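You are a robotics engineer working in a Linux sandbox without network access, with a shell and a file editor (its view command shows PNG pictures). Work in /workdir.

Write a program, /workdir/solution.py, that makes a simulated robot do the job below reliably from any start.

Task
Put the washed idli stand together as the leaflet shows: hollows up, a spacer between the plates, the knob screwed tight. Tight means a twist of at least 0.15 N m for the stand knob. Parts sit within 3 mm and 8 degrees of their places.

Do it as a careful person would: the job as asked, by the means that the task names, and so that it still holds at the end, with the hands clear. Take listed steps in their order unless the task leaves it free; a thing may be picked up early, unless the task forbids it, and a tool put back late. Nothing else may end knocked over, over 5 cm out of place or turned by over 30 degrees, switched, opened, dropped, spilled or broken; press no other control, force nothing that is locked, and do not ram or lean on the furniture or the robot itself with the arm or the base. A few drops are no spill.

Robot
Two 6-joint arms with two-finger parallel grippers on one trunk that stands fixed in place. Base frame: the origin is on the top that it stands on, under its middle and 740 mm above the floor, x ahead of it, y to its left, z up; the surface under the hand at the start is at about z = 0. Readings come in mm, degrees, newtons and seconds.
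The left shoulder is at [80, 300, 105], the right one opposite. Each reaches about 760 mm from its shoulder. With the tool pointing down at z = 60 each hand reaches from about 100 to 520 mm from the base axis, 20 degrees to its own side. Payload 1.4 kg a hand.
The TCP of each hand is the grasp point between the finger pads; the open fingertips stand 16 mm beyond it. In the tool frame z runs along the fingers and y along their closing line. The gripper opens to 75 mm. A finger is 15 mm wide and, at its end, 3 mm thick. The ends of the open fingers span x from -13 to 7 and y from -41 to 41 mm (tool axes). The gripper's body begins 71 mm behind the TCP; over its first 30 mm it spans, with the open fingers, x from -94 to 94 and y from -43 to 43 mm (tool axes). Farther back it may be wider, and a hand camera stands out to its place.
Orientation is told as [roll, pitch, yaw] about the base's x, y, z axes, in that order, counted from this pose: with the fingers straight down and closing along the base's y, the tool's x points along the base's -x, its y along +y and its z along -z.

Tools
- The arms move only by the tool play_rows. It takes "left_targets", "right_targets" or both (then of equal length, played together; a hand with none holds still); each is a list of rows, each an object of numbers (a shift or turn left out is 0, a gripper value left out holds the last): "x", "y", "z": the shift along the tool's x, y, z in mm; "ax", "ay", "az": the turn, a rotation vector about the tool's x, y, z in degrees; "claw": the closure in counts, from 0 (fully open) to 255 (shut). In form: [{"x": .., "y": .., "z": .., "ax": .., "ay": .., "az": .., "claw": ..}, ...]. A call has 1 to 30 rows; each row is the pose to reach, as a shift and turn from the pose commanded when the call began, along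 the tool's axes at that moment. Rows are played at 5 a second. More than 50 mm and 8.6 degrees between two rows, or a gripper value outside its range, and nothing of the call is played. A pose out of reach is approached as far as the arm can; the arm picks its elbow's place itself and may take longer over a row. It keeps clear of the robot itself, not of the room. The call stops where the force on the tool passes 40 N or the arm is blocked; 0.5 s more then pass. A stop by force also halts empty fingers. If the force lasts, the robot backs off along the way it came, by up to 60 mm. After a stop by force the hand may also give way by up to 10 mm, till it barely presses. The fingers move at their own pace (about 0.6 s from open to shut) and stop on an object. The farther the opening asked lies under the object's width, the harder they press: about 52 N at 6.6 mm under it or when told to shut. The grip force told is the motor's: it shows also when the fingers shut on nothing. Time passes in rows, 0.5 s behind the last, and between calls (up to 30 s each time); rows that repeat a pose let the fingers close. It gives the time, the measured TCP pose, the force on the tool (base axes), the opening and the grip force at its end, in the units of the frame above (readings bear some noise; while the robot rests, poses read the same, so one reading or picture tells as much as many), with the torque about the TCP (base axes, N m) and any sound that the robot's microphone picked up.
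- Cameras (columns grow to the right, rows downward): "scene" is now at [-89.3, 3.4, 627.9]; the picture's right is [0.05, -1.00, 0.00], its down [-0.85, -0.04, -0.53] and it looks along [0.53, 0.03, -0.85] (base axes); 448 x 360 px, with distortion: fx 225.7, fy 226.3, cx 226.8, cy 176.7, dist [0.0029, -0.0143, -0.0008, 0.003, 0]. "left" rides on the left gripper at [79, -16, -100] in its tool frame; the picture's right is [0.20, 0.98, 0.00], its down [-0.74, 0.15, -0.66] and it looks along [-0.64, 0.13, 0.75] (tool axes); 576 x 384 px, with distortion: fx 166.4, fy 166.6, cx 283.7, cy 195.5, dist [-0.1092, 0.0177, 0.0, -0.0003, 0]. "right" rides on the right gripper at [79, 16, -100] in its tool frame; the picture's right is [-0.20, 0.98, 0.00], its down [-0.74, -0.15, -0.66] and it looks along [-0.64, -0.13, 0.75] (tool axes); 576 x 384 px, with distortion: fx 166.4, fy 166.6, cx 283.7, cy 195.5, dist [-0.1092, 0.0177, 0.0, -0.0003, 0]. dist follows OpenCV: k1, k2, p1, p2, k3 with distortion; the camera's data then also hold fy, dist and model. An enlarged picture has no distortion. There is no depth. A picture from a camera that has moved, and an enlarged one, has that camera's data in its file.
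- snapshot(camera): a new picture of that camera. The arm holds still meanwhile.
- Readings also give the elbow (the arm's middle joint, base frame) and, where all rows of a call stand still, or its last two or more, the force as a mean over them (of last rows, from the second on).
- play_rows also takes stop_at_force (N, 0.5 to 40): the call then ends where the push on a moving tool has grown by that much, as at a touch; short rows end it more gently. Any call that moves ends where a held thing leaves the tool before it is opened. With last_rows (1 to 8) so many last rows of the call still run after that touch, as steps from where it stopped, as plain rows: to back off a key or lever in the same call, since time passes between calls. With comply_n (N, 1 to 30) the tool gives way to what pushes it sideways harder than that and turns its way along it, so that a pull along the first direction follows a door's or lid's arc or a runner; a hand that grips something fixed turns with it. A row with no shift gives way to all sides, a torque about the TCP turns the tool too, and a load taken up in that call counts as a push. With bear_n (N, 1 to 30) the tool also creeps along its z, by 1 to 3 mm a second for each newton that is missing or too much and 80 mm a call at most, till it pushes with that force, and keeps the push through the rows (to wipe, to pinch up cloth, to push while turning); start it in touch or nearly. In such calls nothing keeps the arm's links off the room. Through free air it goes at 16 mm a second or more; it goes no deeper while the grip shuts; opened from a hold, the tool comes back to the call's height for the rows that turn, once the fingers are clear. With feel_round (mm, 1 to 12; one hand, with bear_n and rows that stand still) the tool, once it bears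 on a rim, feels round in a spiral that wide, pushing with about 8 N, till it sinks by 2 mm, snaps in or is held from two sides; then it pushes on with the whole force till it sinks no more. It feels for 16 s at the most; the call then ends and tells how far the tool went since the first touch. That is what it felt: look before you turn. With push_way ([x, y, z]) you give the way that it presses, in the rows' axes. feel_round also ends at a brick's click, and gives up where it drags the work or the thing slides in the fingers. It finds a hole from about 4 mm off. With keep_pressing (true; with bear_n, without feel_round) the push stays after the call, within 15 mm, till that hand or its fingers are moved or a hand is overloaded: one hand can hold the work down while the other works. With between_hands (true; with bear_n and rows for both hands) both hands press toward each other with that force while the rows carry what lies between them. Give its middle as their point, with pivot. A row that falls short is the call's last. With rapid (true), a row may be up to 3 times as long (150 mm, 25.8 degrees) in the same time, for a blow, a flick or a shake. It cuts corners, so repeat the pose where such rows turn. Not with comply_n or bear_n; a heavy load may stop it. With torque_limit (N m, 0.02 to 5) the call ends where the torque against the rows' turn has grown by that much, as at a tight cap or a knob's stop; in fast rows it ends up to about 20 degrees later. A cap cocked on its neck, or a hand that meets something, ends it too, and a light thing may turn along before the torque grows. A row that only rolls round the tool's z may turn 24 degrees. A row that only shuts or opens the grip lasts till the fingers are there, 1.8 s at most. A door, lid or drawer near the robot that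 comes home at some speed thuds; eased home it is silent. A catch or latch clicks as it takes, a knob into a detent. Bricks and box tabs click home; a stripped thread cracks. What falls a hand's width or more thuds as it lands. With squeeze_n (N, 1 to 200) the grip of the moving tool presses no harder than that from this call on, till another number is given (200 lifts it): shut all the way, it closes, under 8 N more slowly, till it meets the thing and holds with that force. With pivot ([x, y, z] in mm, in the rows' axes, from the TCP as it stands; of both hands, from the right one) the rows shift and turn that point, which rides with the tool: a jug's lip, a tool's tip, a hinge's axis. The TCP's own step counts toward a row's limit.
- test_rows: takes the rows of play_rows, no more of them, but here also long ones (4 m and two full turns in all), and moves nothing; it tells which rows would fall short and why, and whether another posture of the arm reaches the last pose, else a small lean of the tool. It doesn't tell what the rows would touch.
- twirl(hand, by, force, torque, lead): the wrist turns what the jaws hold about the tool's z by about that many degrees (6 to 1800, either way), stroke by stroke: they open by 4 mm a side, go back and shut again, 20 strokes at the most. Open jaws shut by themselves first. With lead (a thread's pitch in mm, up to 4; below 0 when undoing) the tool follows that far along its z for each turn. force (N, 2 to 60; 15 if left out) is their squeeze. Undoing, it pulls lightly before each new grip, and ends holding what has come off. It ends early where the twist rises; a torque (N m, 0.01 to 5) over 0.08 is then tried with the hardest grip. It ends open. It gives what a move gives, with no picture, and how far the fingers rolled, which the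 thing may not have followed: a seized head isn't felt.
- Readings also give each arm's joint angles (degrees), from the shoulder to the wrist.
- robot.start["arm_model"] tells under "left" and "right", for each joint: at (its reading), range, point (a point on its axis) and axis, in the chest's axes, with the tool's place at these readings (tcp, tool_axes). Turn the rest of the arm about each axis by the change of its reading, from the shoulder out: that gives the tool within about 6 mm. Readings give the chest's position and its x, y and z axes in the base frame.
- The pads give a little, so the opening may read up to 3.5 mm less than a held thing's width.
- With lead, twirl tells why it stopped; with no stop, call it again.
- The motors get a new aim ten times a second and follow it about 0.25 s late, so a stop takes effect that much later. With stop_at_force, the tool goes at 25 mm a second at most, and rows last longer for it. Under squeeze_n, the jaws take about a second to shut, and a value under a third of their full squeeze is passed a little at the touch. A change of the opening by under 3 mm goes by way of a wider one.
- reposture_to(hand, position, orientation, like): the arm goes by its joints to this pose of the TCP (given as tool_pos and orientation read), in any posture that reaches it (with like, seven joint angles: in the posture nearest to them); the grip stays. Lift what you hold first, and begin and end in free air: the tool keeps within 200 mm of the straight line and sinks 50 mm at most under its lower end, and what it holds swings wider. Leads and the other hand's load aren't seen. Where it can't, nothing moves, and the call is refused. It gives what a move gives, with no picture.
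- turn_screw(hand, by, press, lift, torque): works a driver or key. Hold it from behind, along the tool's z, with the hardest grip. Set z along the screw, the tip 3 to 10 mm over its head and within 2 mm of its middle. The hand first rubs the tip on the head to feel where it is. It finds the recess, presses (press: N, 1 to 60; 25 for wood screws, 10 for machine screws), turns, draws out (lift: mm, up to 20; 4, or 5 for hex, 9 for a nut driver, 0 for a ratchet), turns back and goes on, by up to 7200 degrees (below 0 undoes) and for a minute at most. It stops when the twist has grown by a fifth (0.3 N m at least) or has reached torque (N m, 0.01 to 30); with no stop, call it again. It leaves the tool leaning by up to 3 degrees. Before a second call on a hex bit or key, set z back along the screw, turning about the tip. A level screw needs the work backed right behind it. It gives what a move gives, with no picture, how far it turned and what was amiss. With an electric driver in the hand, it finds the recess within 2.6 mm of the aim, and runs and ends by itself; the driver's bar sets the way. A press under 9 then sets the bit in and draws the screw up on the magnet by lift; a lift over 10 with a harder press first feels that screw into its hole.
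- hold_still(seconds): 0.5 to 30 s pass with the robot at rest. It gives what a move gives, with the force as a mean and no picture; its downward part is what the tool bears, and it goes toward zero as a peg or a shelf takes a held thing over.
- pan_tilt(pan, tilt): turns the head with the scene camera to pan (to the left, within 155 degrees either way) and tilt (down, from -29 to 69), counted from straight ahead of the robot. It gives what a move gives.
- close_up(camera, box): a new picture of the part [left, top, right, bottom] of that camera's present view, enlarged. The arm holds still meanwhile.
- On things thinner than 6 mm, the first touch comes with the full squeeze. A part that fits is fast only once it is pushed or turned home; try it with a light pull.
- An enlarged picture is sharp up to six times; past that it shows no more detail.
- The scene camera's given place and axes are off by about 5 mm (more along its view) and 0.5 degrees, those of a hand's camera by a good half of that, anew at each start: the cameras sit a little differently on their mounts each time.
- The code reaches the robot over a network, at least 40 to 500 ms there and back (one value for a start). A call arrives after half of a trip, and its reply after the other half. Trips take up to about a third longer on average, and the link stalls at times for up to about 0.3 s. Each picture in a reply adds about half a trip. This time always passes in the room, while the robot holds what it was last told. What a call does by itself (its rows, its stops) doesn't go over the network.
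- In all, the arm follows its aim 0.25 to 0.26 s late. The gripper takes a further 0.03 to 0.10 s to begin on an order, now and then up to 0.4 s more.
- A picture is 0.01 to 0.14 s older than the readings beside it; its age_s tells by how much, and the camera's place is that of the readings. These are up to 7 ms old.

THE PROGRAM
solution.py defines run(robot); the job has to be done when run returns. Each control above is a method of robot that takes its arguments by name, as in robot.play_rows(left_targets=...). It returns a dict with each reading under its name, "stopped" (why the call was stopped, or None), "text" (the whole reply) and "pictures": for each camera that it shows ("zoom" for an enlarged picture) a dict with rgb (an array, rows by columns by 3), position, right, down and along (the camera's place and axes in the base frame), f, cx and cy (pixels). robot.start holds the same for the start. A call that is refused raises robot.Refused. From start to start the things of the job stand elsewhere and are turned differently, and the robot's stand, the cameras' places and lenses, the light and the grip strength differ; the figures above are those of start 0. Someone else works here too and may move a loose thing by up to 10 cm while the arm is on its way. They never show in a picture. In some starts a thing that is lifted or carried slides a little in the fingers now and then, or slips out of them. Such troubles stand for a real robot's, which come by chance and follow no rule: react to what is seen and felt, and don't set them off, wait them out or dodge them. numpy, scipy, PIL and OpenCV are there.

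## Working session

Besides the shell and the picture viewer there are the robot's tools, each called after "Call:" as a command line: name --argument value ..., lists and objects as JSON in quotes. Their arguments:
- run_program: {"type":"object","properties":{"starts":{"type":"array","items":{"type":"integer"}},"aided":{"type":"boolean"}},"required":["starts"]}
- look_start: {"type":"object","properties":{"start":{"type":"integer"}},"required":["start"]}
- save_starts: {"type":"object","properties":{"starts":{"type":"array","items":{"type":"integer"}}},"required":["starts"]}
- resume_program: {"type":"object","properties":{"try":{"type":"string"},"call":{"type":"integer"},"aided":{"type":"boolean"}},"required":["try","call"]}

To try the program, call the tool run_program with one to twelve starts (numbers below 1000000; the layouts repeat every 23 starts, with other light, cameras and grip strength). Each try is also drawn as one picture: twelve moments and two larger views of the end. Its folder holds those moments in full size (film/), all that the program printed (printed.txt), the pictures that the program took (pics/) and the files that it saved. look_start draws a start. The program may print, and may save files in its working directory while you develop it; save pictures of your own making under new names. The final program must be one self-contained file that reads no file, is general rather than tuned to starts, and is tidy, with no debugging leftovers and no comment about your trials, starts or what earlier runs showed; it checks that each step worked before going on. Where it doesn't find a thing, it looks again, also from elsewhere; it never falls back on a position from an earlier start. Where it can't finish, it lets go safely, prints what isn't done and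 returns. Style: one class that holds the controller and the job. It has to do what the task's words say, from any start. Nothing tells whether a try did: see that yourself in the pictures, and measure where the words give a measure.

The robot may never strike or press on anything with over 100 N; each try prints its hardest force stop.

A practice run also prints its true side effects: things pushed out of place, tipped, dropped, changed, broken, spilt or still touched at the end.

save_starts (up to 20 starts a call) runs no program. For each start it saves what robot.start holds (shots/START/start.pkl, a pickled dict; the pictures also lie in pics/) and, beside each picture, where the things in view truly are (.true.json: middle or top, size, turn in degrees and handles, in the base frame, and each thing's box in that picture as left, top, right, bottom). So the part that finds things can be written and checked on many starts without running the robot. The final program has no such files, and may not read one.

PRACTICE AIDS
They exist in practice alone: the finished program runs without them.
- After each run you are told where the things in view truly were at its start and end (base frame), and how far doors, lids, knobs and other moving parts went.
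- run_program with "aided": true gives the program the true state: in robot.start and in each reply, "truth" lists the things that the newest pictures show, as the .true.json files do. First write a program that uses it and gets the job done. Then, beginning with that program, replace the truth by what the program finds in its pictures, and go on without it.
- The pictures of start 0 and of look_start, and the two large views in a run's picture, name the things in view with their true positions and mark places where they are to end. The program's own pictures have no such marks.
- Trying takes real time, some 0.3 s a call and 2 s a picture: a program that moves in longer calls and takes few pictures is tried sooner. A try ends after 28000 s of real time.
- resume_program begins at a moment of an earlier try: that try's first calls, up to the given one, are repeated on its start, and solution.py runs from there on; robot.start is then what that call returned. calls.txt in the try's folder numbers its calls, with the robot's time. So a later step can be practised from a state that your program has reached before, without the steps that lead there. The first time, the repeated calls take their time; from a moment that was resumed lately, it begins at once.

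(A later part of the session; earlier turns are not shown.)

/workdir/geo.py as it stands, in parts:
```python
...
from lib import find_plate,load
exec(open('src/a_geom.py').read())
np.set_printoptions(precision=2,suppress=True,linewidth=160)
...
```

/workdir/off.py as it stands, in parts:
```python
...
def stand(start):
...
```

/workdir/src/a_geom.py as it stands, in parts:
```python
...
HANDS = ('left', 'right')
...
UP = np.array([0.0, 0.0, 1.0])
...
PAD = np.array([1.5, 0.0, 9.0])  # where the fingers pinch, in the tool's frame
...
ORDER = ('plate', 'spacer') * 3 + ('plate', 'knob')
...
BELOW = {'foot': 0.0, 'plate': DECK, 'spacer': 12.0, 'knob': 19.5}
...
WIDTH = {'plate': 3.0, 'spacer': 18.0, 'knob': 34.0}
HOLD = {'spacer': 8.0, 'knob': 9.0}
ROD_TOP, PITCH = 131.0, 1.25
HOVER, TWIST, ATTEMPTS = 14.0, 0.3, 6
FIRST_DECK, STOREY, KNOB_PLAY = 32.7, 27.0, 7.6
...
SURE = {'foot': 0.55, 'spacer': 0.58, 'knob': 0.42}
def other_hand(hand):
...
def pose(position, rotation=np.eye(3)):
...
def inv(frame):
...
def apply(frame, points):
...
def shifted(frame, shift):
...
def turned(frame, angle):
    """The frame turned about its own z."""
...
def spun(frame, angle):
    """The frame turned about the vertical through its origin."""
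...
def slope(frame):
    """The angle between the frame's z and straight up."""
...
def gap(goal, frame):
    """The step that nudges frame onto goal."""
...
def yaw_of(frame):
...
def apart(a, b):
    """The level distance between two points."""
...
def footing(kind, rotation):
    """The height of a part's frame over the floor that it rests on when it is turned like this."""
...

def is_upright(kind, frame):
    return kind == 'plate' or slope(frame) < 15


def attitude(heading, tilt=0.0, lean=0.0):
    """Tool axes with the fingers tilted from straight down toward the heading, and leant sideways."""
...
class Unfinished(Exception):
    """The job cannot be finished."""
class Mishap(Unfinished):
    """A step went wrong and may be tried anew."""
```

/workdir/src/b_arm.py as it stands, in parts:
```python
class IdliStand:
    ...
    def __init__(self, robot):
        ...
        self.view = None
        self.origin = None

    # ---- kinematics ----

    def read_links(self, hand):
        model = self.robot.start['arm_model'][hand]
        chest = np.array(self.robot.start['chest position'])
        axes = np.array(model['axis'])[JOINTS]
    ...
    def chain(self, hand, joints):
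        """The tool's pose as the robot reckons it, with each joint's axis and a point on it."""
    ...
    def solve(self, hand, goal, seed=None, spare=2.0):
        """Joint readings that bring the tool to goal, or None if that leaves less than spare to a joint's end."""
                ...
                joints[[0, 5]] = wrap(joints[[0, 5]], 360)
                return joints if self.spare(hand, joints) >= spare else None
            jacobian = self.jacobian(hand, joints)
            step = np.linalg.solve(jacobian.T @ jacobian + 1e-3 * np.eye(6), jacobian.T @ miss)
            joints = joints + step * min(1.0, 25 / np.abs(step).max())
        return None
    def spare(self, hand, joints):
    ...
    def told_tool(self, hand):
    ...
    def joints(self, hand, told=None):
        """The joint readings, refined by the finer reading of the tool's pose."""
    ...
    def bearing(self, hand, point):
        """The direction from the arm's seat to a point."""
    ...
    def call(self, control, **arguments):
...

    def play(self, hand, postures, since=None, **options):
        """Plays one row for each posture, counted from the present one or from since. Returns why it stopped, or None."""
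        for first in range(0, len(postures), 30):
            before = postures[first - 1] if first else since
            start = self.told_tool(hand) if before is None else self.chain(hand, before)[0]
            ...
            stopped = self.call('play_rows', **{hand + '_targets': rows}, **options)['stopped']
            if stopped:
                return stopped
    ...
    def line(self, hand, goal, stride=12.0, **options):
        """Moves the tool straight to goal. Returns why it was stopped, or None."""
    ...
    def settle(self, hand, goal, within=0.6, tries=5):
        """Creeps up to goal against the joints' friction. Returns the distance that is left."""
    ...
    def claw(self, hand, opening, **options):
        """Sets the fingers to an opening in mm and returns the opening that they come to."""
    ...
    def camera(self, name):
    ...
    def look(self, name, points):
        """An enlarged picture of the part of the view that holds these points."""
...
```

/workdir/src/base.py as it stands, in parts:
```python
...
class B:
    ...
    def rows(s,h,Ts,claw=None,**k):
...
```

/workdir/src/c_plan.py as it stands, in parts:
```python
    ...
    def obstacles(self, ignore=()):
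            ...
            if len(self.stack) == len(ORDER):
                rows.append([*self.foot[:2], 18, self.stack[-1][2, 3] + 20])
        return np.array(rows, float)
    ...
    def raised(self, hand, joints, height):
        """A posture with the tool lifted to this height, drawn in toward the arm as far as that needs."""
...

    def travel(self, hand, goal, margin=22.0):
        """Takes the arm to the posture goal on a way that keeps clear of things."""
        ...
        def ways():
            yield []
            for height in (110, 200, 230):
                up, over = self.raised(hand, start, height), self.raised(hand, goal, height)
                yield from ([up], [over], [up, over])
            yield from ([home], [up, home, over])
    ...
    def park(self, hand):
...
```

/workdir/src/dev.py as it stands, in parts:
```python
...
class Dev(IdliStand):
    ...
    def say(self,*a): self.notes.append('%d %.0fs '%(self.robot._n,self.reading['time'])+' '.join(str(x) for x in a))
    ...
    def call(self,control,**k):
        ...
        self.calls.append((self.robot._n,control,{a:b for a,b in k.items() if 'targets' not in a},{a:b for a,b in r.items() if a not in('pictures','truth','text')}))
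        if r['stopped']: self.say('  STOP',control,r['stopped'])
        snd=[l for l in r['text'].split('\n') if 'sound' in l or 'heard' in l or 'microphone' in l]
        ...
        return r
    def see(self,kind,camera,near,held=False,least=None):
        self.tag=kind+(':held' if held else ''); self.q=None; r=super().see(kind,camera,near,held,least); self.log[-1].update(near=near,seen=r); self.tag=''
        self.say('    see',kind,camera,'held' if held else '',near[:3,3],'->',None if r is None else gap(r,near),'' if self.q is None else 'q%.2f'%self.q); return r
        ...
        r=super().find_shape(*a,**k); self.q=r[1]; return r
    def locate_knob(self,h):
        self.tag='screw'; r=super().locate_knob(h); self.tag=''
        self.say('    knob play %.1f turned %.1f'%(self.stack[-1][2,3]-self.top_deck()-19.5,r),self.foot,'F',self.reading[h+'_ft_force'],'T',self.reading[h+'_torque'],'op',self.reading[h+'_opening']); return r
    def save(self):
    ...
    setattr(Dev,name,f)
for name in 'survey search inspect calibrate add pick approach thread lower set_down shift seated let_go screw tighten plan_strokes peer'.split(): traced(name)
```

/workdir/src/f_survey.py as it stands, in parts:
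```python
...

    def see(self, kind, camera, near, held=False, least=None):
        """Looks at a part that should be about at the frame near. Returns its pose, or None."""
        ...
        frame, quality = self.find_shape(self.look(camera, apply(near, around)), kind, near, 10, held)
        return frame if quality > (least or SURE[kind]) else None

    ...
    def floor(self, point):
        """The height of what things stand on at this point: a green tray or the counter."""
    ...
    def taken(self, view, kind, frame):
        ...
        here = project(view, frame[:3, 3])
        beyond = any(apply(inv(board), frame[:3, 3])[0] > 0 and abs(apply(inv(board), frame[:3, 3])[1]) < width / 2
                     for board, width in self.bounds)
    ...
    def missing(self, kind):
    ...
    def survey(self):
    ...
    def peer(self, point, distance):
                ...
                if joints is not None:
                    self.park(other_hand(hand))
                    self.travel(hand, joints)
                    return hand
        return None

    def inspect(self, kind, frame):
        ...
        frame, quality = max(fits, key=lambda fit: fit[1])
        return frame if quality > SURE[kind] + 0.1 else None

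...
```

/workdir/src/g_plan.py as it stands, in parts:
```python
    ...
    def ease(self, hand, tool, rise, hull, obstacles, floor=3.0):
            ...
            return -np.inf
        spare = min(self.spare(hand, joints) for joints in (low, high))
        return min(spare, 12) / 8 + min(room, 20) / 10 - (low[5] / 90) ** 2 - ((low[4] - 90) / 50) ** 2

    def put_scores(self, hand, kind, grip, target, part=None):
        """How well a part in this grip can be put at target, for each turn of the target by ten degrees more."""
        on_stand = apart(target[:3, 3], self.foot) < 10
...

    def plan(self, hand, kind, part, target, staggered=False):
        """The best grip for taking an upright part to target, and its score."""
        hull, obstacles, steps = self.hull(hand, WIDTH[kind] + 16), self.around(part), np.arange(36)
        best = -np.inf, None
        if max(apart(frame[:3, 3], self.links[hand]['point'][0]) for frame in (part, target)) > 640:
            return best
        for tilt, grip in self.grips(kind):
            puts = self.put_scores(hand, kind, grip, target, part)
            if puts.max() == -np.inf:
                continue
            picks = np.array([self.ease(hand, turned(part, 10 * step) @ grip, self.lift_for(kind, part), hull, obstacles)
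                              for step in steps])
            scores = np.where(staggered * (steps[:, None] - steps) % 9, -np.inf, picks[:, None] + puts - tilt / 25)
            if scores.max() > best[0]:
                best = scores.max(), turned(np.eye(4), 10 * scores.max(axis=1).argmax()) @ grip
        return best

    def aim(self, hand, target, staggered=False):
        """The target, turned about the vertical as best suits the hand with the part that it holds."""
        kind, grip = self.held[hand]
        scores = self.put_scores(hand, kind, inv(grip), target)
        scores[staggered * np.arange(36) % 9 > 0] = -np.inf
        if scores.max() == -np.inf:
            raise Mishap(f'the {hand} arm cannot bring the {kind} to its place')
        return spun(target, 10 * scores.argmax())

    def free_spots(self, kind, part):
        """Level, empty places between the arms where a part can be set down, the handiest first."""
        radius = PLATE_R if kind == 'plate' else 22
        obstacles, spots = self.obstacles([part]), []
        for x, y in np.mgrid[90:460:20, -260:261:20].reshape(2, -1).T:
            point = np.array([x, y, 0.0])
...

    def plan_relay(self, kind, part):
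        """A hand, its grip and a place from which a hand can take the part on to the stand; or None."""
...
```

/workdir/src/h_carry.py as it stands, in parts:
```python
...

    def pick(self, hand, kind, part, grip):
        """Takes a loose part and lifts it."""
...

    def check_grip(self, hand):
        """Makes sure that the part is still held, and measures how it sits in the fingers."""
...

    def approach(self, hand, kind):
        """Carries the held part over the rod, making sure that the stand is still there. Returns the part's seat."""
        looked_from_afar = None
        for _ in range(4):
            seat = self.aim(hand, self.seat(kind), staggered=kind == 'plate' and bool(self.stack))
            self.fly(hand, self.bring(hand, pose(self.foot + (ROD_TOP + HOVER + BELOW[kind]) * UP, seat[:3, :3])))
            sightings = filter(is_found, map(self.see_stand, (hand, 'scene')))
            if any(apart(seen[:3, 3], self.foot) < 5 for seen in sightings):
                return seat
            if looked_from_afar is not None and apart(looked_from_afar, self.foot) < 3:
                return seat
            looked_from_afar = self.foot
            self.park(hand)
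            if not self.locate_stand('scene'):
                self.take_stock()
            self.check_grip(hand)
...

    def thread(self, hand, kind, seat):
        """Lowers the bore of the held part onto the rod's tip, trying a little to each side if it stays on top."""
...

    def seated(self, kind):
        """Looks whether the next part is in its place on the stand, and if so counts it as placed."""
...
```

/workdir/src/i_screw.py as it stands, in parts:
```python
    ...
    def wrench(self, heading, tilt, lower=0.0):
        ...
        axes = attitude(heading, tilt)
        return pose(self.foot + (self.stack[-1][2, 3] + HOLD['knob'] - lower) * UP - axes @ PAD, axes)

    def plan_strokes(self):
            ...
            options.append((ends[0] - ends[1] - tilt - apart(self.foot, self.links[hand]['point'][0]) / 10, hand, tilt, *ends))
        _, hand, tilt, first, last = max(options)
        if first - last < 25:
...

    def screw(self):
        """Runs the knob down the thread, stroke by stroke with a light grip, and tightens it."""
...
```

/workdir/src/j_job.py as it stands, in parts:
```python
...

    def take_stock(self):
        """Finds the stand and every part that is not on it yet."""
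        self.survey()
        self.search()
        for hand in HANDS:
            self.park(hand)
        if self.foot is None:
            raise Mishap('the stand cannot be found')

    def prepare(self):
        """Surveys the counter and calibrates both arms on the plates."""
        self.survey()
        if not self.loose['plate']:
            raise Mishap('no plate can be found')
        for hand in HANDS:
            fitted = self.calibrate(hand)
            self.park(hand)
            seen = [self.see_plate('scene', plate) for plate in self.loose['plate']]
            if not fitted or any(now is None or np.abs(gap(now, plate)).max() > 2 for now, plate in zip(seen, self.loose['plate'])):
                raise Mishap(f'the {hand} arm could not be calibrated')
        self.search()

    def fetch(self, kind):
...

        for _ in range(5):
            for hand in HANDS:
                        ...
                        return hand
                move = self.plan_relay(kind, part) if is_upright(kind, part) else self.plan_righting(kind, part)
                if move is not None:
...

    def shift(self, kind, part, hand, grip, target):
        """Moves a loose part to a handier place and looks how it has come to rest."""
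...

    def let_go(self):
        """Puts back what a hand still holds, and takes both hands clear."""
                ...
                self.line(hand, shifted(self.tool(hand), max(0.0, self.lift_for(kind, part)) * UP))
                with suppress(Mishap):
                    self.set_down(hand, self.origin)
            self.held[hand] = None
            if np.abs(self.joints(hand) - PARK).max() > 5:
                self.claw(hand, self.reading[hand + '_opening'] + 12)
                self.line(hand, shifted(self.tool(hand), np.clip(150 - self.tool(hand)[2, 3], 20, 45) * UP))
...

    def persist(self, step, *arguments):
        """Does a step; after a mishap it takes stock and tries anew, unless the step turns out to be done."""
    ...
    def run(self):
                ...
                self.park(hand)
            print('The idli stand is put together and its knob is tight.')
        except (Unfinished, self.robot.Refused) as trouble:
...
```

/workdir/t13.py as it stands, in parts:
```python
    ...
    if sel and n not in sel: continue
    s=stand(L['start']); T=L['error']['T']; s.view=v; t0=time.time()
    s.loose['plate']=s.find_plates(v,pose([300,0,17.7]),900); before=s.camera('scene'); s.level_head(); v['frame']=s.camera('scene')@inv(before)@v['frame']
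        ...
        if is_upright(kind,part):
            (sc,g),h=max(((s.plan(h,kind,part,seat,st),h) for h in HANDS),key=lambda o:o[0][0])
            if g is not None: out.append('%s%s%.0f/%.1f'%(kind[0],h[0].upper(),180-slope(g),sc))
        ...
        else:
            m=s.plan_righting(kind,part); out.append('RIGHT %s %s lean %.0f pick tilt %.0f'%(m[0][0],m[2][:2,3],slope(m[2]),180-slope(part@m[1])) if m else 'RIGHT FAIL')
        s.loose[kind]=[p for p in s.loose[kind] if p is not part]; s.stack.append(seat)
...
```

```bash
cd /workdir && cat > ed.py <<'E'
"""edit helpers: sub(file, old, new, ...) and cut(file, start, end, new); failures are reported, not raised"""
def sub(p,*pairs):
    p='/workdir/src/'+p; s=open(p).read()
    for a,b in zip(pairs[::2],pairs[1::2]):
        if s.count(a)!=1: print('!!SUB',p,s.count(a),repr(a[:70])); continue
        s=s.replace(a,b)
    open(p,'w').write(s)
def cut(p,start,end,new):
    p='/workdir/src/'+p; s=open(p).read()
    try: i=s.index(start); j=s.index(end,i) if end else len(s)
    except ValueError: print('!!CUT',p,start,end); open('/workdir/failed_cut.txt','a').write(new); return
    open(p,'w').write(s[:i]+new+s[j:])
E
cat > p1.py <<'E'
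from ed import *
sub('a_geom.py','HOVER, TWIST, ATTEMPTS = 14.0, 0.3, 6','HOVER, TWIST, ATTEMPTS = 14.0, 0.3, 8')
sub('b_arm.py','''        self.origin = None
''','''        self.origin = None
        self.verdicts = {}
        self.spoilt = []
        self.calibrated = False
        self.slack = KNOB_PLAY
        self.tight = False
''','''    def play(self, hand, postures, since=None, **options):''','''    def rows(self, hand, postures, since=None):
        """The argument that gives one row for each posture, counted from the present one or from since."""
        start = inv(self.told_tool(hand) if since is None else self.chain(hand, since)[0])
        steps = [gap(start @ self.chain(hand, joints)[0], np.eye(4)) for joints in postures]
        return {hand + '_targets': [dict(zip(('x', 'y', 'z', 'ax', 'ay', 'az'), map(float, step))) for step in steps]}

    def play(self, hand, postures, since=None, **options):''',
'''        """Plays one row for each posture, counted from the present one or from since. Returns why it stopped, or None."""''',
'''        """Plays one row for each posture. Returns why it was stopped, or None."""''')
cut('b_arm.py',"            before = postures[first - 1]","            if stopped:",'''            rows = self.rows(hand, postures[first:first + 30], postures[first - 1] if first else since)
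            stopped = self.call('play_rows', **rows, **options)['stopped']
''')
sub('c_plan.py','''    def travel(self, hand, goal, margin=22.0):''','''    def allows(self, hand, tool):
        """Whether the robot, which keeps a distance of its own from its body, lets the hand come down to this pose."""
        key = hand, *np.round(tool[:3].ravel(), 1)
        if key not in self.verdicts:
            low = self.solve(hand, shifted(tool, -3 * UP), spare=0.5)
            if low is None:
                return False
            high = self.raised(hand, low, 150)
            postures = [*np.linspace(self.joints(hand), high, 12)[1:], *np.linspace(high, low, 6)[1:]]
            short_rows = self.call('test_rows', **self.rows(hand, postures))['text'].split('(')[0]
            self.verdicts[key] = str(len(postures)) not in short_rows
        return self.verdicts[key]

    def travel(self, hand, goal, margin=22.0):''',
'''            for height in (110, 200, 230):
                up, over = self.raised(hand, start, height), self.raised(hand, goal, height)
''','''            for first, second in ((110, 110), (110, 200), (200, 200), (230, 230)):
                up, over = self.raised(hand, start, first), self.raised(hand, goal, second)
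''','''rows.append([*self.foot[:2], 18, self.stack[-1][2, 3] + 20])''','''rows.append([*self.foot[:2], 18, self.top_deck() + self.slack + 2 * BELOW['knob']])''')
sub('d_plate.py','''        return joints

    def calibrate''','''        return joints if self.allows(hand, pose(place, axes)) else None

    def calibrate''')
sub('f_survey.py','held=False, least=None):','held=False, surer=0.0):',
'quality > (least or SURE[kind])','quality > SURE[kind] + surer',
'frame[:3, 3])[0] > 0 and','frame[:3, 3])[0] > -8 and',
'''                    self.park(other_hand(hand))
                    self.travel(hand, joints)
                    return hand
''','''                    with suppress(Mishap):
                        self.park(other_hand(hand))
                        self.travel(hand, joints)
                        return hand
''','quality > SURE[kind] + 0.1 else None','quality > SURE[kind] + 0.12 else None')
cut('g_plan.py','''        spare = min(self.spare(hand, joints) for joints in (low, high))''','''    def put_scores''','''        spare = min(self.spare(hand, joints) for joints in (low, high))
        failures = sum(other == hand and np.abs(gap(tool, tried)).max() < 25 for other, tried in self.spoilt)
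        return min(spare, 12) / 8 + min(room, 20) / 10 - (low[5] / 90) ** 2 - ((low[4] - 90) / 50) ** 2 - 2 * failures

''')
cut('g_plan.py','''    def plan(self, hand''','''    def free_spots''','''    def plan(self, hand, kind, part, target, staggered=False):
        """The best grip for taking an upright part to target, and its score."""
        if max(apart(frame[:3, 3], self.links[hand]['point'][0]) for frame in (part, target)) > 640:
            return -np.inf, None
        hull, obstacles, options = self.hull(hand, WIDTH[kind] + 16), self.around(part), []
        for tilt, grip in self.grips(kind):
            puts = self.put_scores(hand, kind, grip, target, part)
            for step in range(36) if puts.max() > -np.inf else ():
                hold = turned(np.eye(4), 10 * step) @ grip
                pick = self.ease(hand, part @ hold, self.lift_for(kind, part), hull, obstacles) - tilt / 25
                options += [(pick + put, hold, spun(target, 10 * other) @ grip) for other, put in enumerate(puts)
                            if pick + put > -np.inf and not (staggered and (step - other) % 9)]
        for score, grip, end in sorted(options, key=lambda option: -option[0]):
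            if self.allows(hand, part @ grip) and self.allows(hand, end):
                return score, grip
        return -np.inf, None

    def choose(self, kind, part, target, staggered=False):
        """The hand and the grip that are best for taking an upright part to target; the grip is None if none will do."""
        (_, grip), hand = max(((self.plan(hand, kind, part, target, staggered), hand) for hand in HANDS),
                              key=lambda option: option[0][0])
        return hand, grip

    def aim(self, hand, kind, grip, target, staggered=False, part=None):
        """The target, turned about the vertical as best suits a hand with this grip; or None."""
        scores = self.put_scores(hand, kind, grip, target, part)
        scores[staggered * np.arange(36) % 9 > 0] = -np.inf
        targets = [spun(target, 10 * step) for step in np.argsort(-scores) if scores[step] > -np.inf]
        return next((target for target in targets if self.allows(hand, target @ grip)), None)

''')
cut('g_plan.py','''    def plan_relay''',None,'''    def landing(self, hand, kind, grip, spots, part=None):
        """The pose at one of the spots in which a part in this grip can be set down most nearly upright; or None."""
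        ends = [pose([0, 0, 0], attitude(0, tilt)) @ inv(grip) for tilt in (-32, -26, -20, 32, 38, 44)]
        ends = [end for end in ends if lean_of(kind, end) < (30 if kind == 'spacer' else 125)]
        for end, spot in product(sorted(ends, key=lambda end: lean_of(kind, end)), spots):
            target = self.aim(hand, kind, grip, pose(spot + footing(kind, end[:3, :3]) * UP, end[:3, :3]), part=part)
            if target is not None:
                return target
        return None

    def plan_relay(self, kind, part):
        """A hand, its grip and a spot from which a hand can take the part on to the stand; or None."""
        for spot in self.free_spots(kind, part):
            target = pose(spot + BELOW[kind] * UP)
            if self.choose(kind, target, self.seat(kind))[1] is not None:
                hand, grip = self.choose(kind, part, target)
                if grip is not None:
                    return hand, grip, [spot]
        return None

    def plan_righting(self, kind, part):
        """A hand, its grip and spots for setting a fallen part down as nearly upright as can be; or None."""
        along = np.degrees(np.arctan2(part[1, 2], part[0, 2]))
        pinch = apply(part, (HOLD[kind] if kind == 'knob' else 0) * UP) + 2 * UP
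        spots, obstacles, options = self.free_spots(kind, part), self.around(part), []
        for hand, heading, tilt in product(HANDS, (along, along + 180), (-20, -10, 0, 25, 35, 42)):
            tool = pose(pinch - attitude(heading, tilt) @ PAD, attitude(heading, tilt))
            score = self.ease(hand, tool, 40, self.hull(hand, WIDTH[kind] + 16), obstacles, floor=-3)
            if score > -np.inf and self.allows(hand, tool):
                target = self.landing(hand, kind, inv(part) @ tool, spots, part)
                if target is not None and lean_of(kind, target) < lean_of(kind, part) - 45:
                    options.append((score - lean_of(kind, target) / 4, hand, inv(part) @ tool))
        return (*max(options, key=lambda option: option[0])[1:], spots) if options else None
''')
sub('a_geom.py','''def is_upright(kind, frame):
    return kind == 'plate' or slope(frame) < 15
''','''def lean_of(kind, frame):
    """How far a part is from standing upright; a spacer may stand on either end."""
    return min(slope(frame), 180 - slope(frame)) if kind == 'spacer' else slope(frame)


def is_upright(kind, frame):
    return kind == 'plate' or slope(frame) < 15
''')
cut('h_carry.py','''    def pick(self''','''    def check_grip''','''    def straddle(self, hand, goal):
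        """Lowers the open fingers gently onto goal."""
        self.reach(hand, shifted(goal, 18 * UP))
        self.settle(hand, shifted(goal, 16 * UP), within=1.2, tries=2)
        self.reach(hand, shifted(goal, 2 * UP), stride=5, stop_at_force=14)
        self.settle(hand, goal, within=1.0, tries=3)

    def pick(self, hand, kind, part, grip):
        """Takes a loose part and lifts it. A grip that fails is noted, so that another is tried next time."""
        self.park(other_hand(hand))
        self.claw(hand, WIDTH[kind] + 14)
        self.spoilt.append((hand, part @ grip))
        self.fly(hand, shifted(part @ grip, 40 * UP))
        seen = self.see(kind, hand, part)
        if seen is None or np.abs(gap(seen, part) / [1, 1, 1, 1.5, 1.5, 1.5]).max() > 7:
            raise Mishap(f'the {kind} is no longer where it was')
        goal = seen @ grip
        self.straddle(hand, goal)
        seen = self.see(kind, hand, seen)
        if seen is None or np.abs(gap(seen @ grip, self.tool(hand)) / [1, 1, 1, 2, 2, 2]).max() > 4:
            raise Mishap(f'the {kind} is not between the fingers')
        self.claw(hand, 0, squeeze_n=200)
        if not self.holds(hand, kind):
            raise Mishap(f'the fingers missed the {kind}')
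        self.held[hand], self.origin = (kind, inv(self.tool(hand)) @ seen), seen
        self.loose[kind] = [other for other in self.loose[kind] if other is not part]
        self.reach(hand, shifted(goal, (self.lift_for(kind, part) - 5) * UP))
        self.check_grip(hand)
        self.spoilt.pop()

''')
cut('h_carry.py','''    def approach(self''','''    def thread''','''    def hover(self, hand, target, height, staggered=False):
        """Carries the held part to a height over target. Returns the target, turned as the part is."""
        kind, grip = self.held[hand]
        target = self.aim(hand, kind, inv(grip), target, staggered)
        if target is None:
            raise Mishap(f'the {hand} arm cannot bring the {kind} to its place')
        self.fly(hand, self.bring(hand, shifted(target, height * UP)))
        return target

    def approach(self, hand, kind):
        """Carries the held part over the rod, making sure that the stand is still there. Returns the part's seat."""
        seen_from_aside = None
        for _ in range(3):
            seat = self.seat(kind)
            seat = self.hover(hand, seat, self.lift_for(kind, seat), staggered=kind == 'plate' and bool(self.stack))
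            if any(apart(seen[:3, 3], self.foot) < 5 for seen in filter(is_found, map(self.see_stand, (hand, 'scene')))):
                return seat
            if seen_from_aside is not None and apart(seen_from_aside, self.foot) < 3:
                return seat
            seen_from_aside = self.foot
            self.hover(hand, pose(self.links[hand]['point'][0] * [1, 1, 0] + [240, 0, 80]), 25)
            if not self.locate_stand('scene'):
                break
            self.check_grip(hand)
        raise Mishap('the stand is no longer where it was')

''')
cut('h_carry.py','''    def seated(self''',None,'''    # ---- checking the stand ----

    def plate_seated(self):
        """Looks whether the next plate is in its place, and if so counts it as placed."""
        seat = self.seat('plate')
        seen = self.see('plate', 'scene', seat)
        if seen is None or abs(seen[2, 3] - seat[2, 3]) > 2.5 or slope(seen) > 4:
            return False
        if self.stack and abs(yaw_of(inv(seat) @ seen)) > 5:
            return False
        self.stack.append(seen)
        self.place_stand(seen)
        return True

    def spacer_seated(self):
        """Feels whether the next spacer, which hardly shows against a plate, is on the rod; if so it counts as placed."""
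        seat = self.seat('spacer')
        hand, grip = self.choose('spacer', seat, seat)
        if grip is None:
            return False
        above, found = shifted(seat @ grip, self.lift_for('spacer', seat) * UP), False
        self.claw(hand, WIDTH['spacer'] + 14)
        self.fly(hand, above)
        with suppress(Mishap):
            self.straddle(hand, seat @ grip)
            self.claw(hand, 0, squeeze_n=10)
            found = self.holds(hand, 'spacer') and np.linalg.norm(gap(seat @ grip, self.tool(hand))[:3]) < 4
        if found:
            self.stack.append(seat)
        self.claw(hand, WIDTH['spacer'] + 14)
        self.line(hand, above)
        self.park(hand)
        return found

    def knob_slack(self):
        """How far the knob on the rod stands above the top plate, as the head sees it; None if it is not there."""
        if not self.locate_stand('scene'):
            return None
        down = pose(self.foot + (self.top_deck() + BELOW['knob']) * UP)
        seen = self.see('knob', 'scene', shifted(down, KNOB_PLAY / 2 * UP))
        if seen is None:
            return None
        eye = self.camera('scene')[:3, 3]
        ray = seen[:3, 3] - eye
        point = eye + ray * ((self.foot - eye)[:2] @ ray[:2]) / (ray[:2] @ ray[:2])
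        return point[2] - down[2, 3] if apart(point, self.foot) < 3 else None

    def knob_seated(self):
        """Looks whether the knob is down on the thread, and if so counts it as placed."""
        slack = self.knob_slack()
        if slack is None or slack > KNOB_PLAY + 3.5:
            return False
        self.stack.append(self.seat('knob'))
        return True
''')
sub('i_screw.py','''        return pose(self.foot + (self.stack[-1][2, 3] + HOLD['knob'] - lower) * UP - axes @ PAD, axes)''',
'''        height = self.top_deck() + self.slack + BELOW['knob'] + HOLD['knob'] - lower
        return pose(self.foot + height * UP - axes @ PAD, axes)''')
cut('i_screw.py','''        _, hand, tilt, first, last = max(options)''','''    def arc''','''        for _, hand, tilt, first, last in sorted(options, reverse=True):
            allowed = [heading for heading in np.linspace(first, last, 9) if self.allows(hand, self.wrench(heading, tilt))]
            if allowed and allowed[0] - allowed[-1] > 25:
                return hand, tilt, allowed[0], allowed[-1]
        raise Unfinished('no arm has room to turn the knob')

    def follow_stand(self, hand):
        """Measures the stand's place anew. Returns how far the stand has turned since the last look."""
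        before = self.top_plate()
        if not self.locate_stand(hand) and not self.locate_stand('scene'):
            raise Mishap('the stand is no longer where it was')
        return abs(yaw_of(inv(before) @ self.top_plate()))

''')
s=open('src/i_screw.py').read().replace('locate_knob','follow_stand'); open('src/i_screw.py','w').write(s)
cut('i_screw.py','''    def screw(self''',None,'''    def run_down(self, hand, tilt, first, last):
        """Turns the knob, stroke by stroke with a light grip, until it bears on the top plate or sticks."""
        stops = 0
        for _ in range(int(360 * (self.slack / PITCH + 4) / (first - last))):
            self.grasp_knob(hand, tilt, first, 12)
            sink = PITCH * (first - last) / 360 + (3 if self.slack > KNOB_PLAY - 1 else 0)
            stopped = self.play(hand, self.arc(hand, tilt, first, last, sink), torque_limit=0.12)
            followed = self.follow_stand(hand)
            self.slack = max(0.0, self.slack - PITCH * (first - self.heading(hand, last) - followed) / 360)
            stops = stops + 1 if stopped or followed > 12 else 0
            if stops and self.slack < 3 or stops >= 3:
                return
        raise Mishap('the knob does not come down')

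    def measure_slack(self):
        for hand in HANDS:
            self.park(hand)
        slack = self.knob_slack()
        if slack is None:
            raise Mishap('the knob cannot be made out on the rod')
        self.slack = float(np.clip(slack, 0, KNOB_PLAY))

    def screw(self):
        """Screws the knob down and tightens it."""
        self.measure_slack()
        hand, tilt, first, last = self.plan_strokes()
        middle = float(np.clip(self.bearing(hand, self.foot), last + 28, max(first - 28, last + 28)))
        self.claw(hand, WIDTH['knob'] + 13)
        self.fly(hand, shifted(self.wrench(middle, tilt), 28 * UP))
        self.follow_stand(hand)
        self.reach(hand, self.wrench(middle, tilt), stride=5, stop_at_force=14)
        for press in (15, 15, 20, 26):
            self.run_down(hand, tilt, first, last)
            if self.slack > KNOB_PLAY - 2:
                self.grasp_knob(hand, tilt, last, 25)
                self.play(hand, self.arc(hand, tilt, last, first), torque_limit=0.3)
                raise Mishap('the knob sticks at the top of the thread')
            if self.tighten(hand, tilt, min(first, middle + 28), max(last, middle - 28), press) > 0.22:
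                break
        else:
            raise Mishap('the knob does not get tight')
        self.line(hand, shifted(self.tool(hand), 25 * UP))
        self.measure_slack()
        if self.slack > 3:
            raise Mishap('the knob is not down on the top plate')
        self.tight = True
''')
cut('j_job.py','    def take_stock','    def prepare','''    def take_stock(self):
        """Finds the stand and every part that is not on it yet; the next part may be in its place already."""
        kind = (ORDER + (None,))[len(self.stack)]
        if self.foot is not None and kind == 'plate':
            self.plate_seated()
        self.survey()
        if self.foot is not None and kind == 'knob' and self.knob_seated():
            self.loose[kind] = []
        if self.foot is not None and kind == 'spacer' and self.missing(kind) > 0:
            self.spacer_seated()
        self.search()
        for hand in HANDS:
            self.park(hand)
        if self.foot is None:
            raise Mishap('the stand cannot be found')

''')
sub('j_job.py','''could not be calibrated')
''','''could not be calibrated')
        self.calibrated = True
''')
cut('j_job.py','        for _ in range(5):','                move = self.plan_relay','''        for _ in range(4):
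            for hand in HANDS:
                self.park(hand)
            if self.foot is None or not self.locate_stand('scene'):
                raise Mishap('the stand is not where it was')
            for part in sorted(self.loose[kind], key=urgency):
                if is_upright(kind, part):
                    hand, grip = self.choose(kind, part, self.seat(kind), staggered=kind == 'plate' and bool(self.stack))
                    if grip is not None:
                        self.pick(hand, kind, part, grip)
                        return hand
''')
cut('j_job.py','    def shift(','    def let_go','''    def shift(self, kind, part, hand, grip, spots):
        """Sets a loose part upright at one of the spots and looks how it has come to rest."""
        self.pick(hand, kind, part, grip)
        grip = inv(self.held[hand][1])
        if is_upright(kind, part):
            target = self.aim(hand, kind, grip, pose(spots[0] + BELOW[kind] * UP))
        else:
            target = self.landing(hand, kind, grip, spots)
        if target is None:
            raise Mishap(f'the {kind} cannot be set down upright')
        self.set_down(hand, target)
        self.park(hand)
        standing = pose(target[:3, 3] * [1, 1, 0] + (self.floor(target[:3, 3]) + BELOW[kind]) * UP)
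        seen = self.see(kind, 'scene', standing, surer=0.15)
        if seen is None:
            raise Mishap(f'the {kind} does not stand where it was set down')
        self.loose[kind].append(seen)

    def add(self, kind):
        """Puts the next part onto the stand."""
        hand = self.fetch(kind)
        seat = self.approach(hand, kind)
        self.thread(hand, kind, seat)
        seat = pose(self.seat(kind)[:3, 3], seat[:3, :3])
        self.lower(hand, kind, seat, rise=30 if kind == 'plate' else self.lift_for(kind, seat))
        self.park(hand)
        if kind == 'spacer':  # The fingers had it round the rod and down at its seat.
            self.stack.append(seat)
        elif not (self.plate_seated() if kind == 'plate' else self.knob_seated()):
            raise Mishap(f'the {kind} is not in its place')

''')
cut('j_job.py','    def persist(',"            print('The idli",'''    def work(self):
        """Does step after step. After a mishap it lets go, takes stock and tries anew."""
        mishaps = 0
        while not self.tight:
            try:
                if mishaps and self.calibrated:
                    self.take_stock()
                if not self.calibrated:
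                    self.prepare()
                elif len(self.stack) < len(ORDER):
                    self.add(ORDER[len(self.stack)])
                else:
                    self.screw()
                mishaps = 0
            except Mishap as mishap:
                mishaps += 1
                if mishaps == ATTEMPTS:
                    raise
                print(f'Trying again: {mishap}.')
                self.let_go()

    def run(self):
        try:
            self.work()
''')
sub('dev.py','''held=False,least=None):''','''held=False,surer=0.):''','near,held,least)','near,held,surer)',
"def locate_knob(self,h):","def follow_stand(self,h):",
"self.tag='screw'; r=super().locate_knob(h); self.tag=''","r=super().follow_stand(h); self.notes.pop()",
"'    knob play %.1f turned %.1f'%(self.stack[-1][2,3]-self.top_deck()-19.5,r)","'    knob slack %.1f turned %.1f'%(self.slack,r)",
"shift seated let_go","shift plate_seated spacer_seated knob_slack run_down let_go",
"        if r['stopped']: self.say","        if control=='test_rows': return r\n        if 'out of reach' in r['text']: self.say('  FAR',control)\n        if r['stopped']: self.say")
E
python3 p1.py; ./build.sh dbg.py; python3 -m pyflakes solution.py 2>/dev/null | head
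python3 - <<'E'
s=open('/workdir/t13.py').read()
s=s.replace("s.view=v;","s.view=v; s.allows=lambda h,t:True;").replace("(sc,g),h=max(((s.plan(h,kind,part,seat,st),h) for h in HANDS),key=lambda o:o[0][0])","h,g=s.choose(kind,part,seat,st); sc=0")
s=s.replace("out.append('RIGHT %s %s lean %.0f pick tilt %.0f'%(m[0][0],m[2][:2,3],slope(m[2]),180-slope(part@m[1])) if m else 'RIGHT FAIL')","tg=m and s.landing(m[0],kind,m[1],m[2],part); out.append('RIGHT %s %s lean %.0f pick tilt %.0f'%(m[0][0],tg[:2,3],slope(tg),180-slope(part@m[1])) if m else 'RIGHT FAIL')")
open('/workdir/t13.py','w').write(s)
E
OMP_NUM_THREADS=1 python3 t13.py 25 31
```

```text
25 [160.  13.] pL14/0.0 RIGHT r [330.   0.] lean 26 pick tilt 20 pR14/0.0 sL22/0.0 pL14/0.0 sL38/0.0 pR14/0.0 kR22/0.0 | l 22 105 21s
31 [376. -60.] pR14/0.0 RIGHT r [190.   0.] lean 16 pick tilt 42 pR22/0.0 sR22/0.0 pR14/0.0 sL30/0.0 pL30/0.0 kR22/0.0 | r 22 124 21s
```

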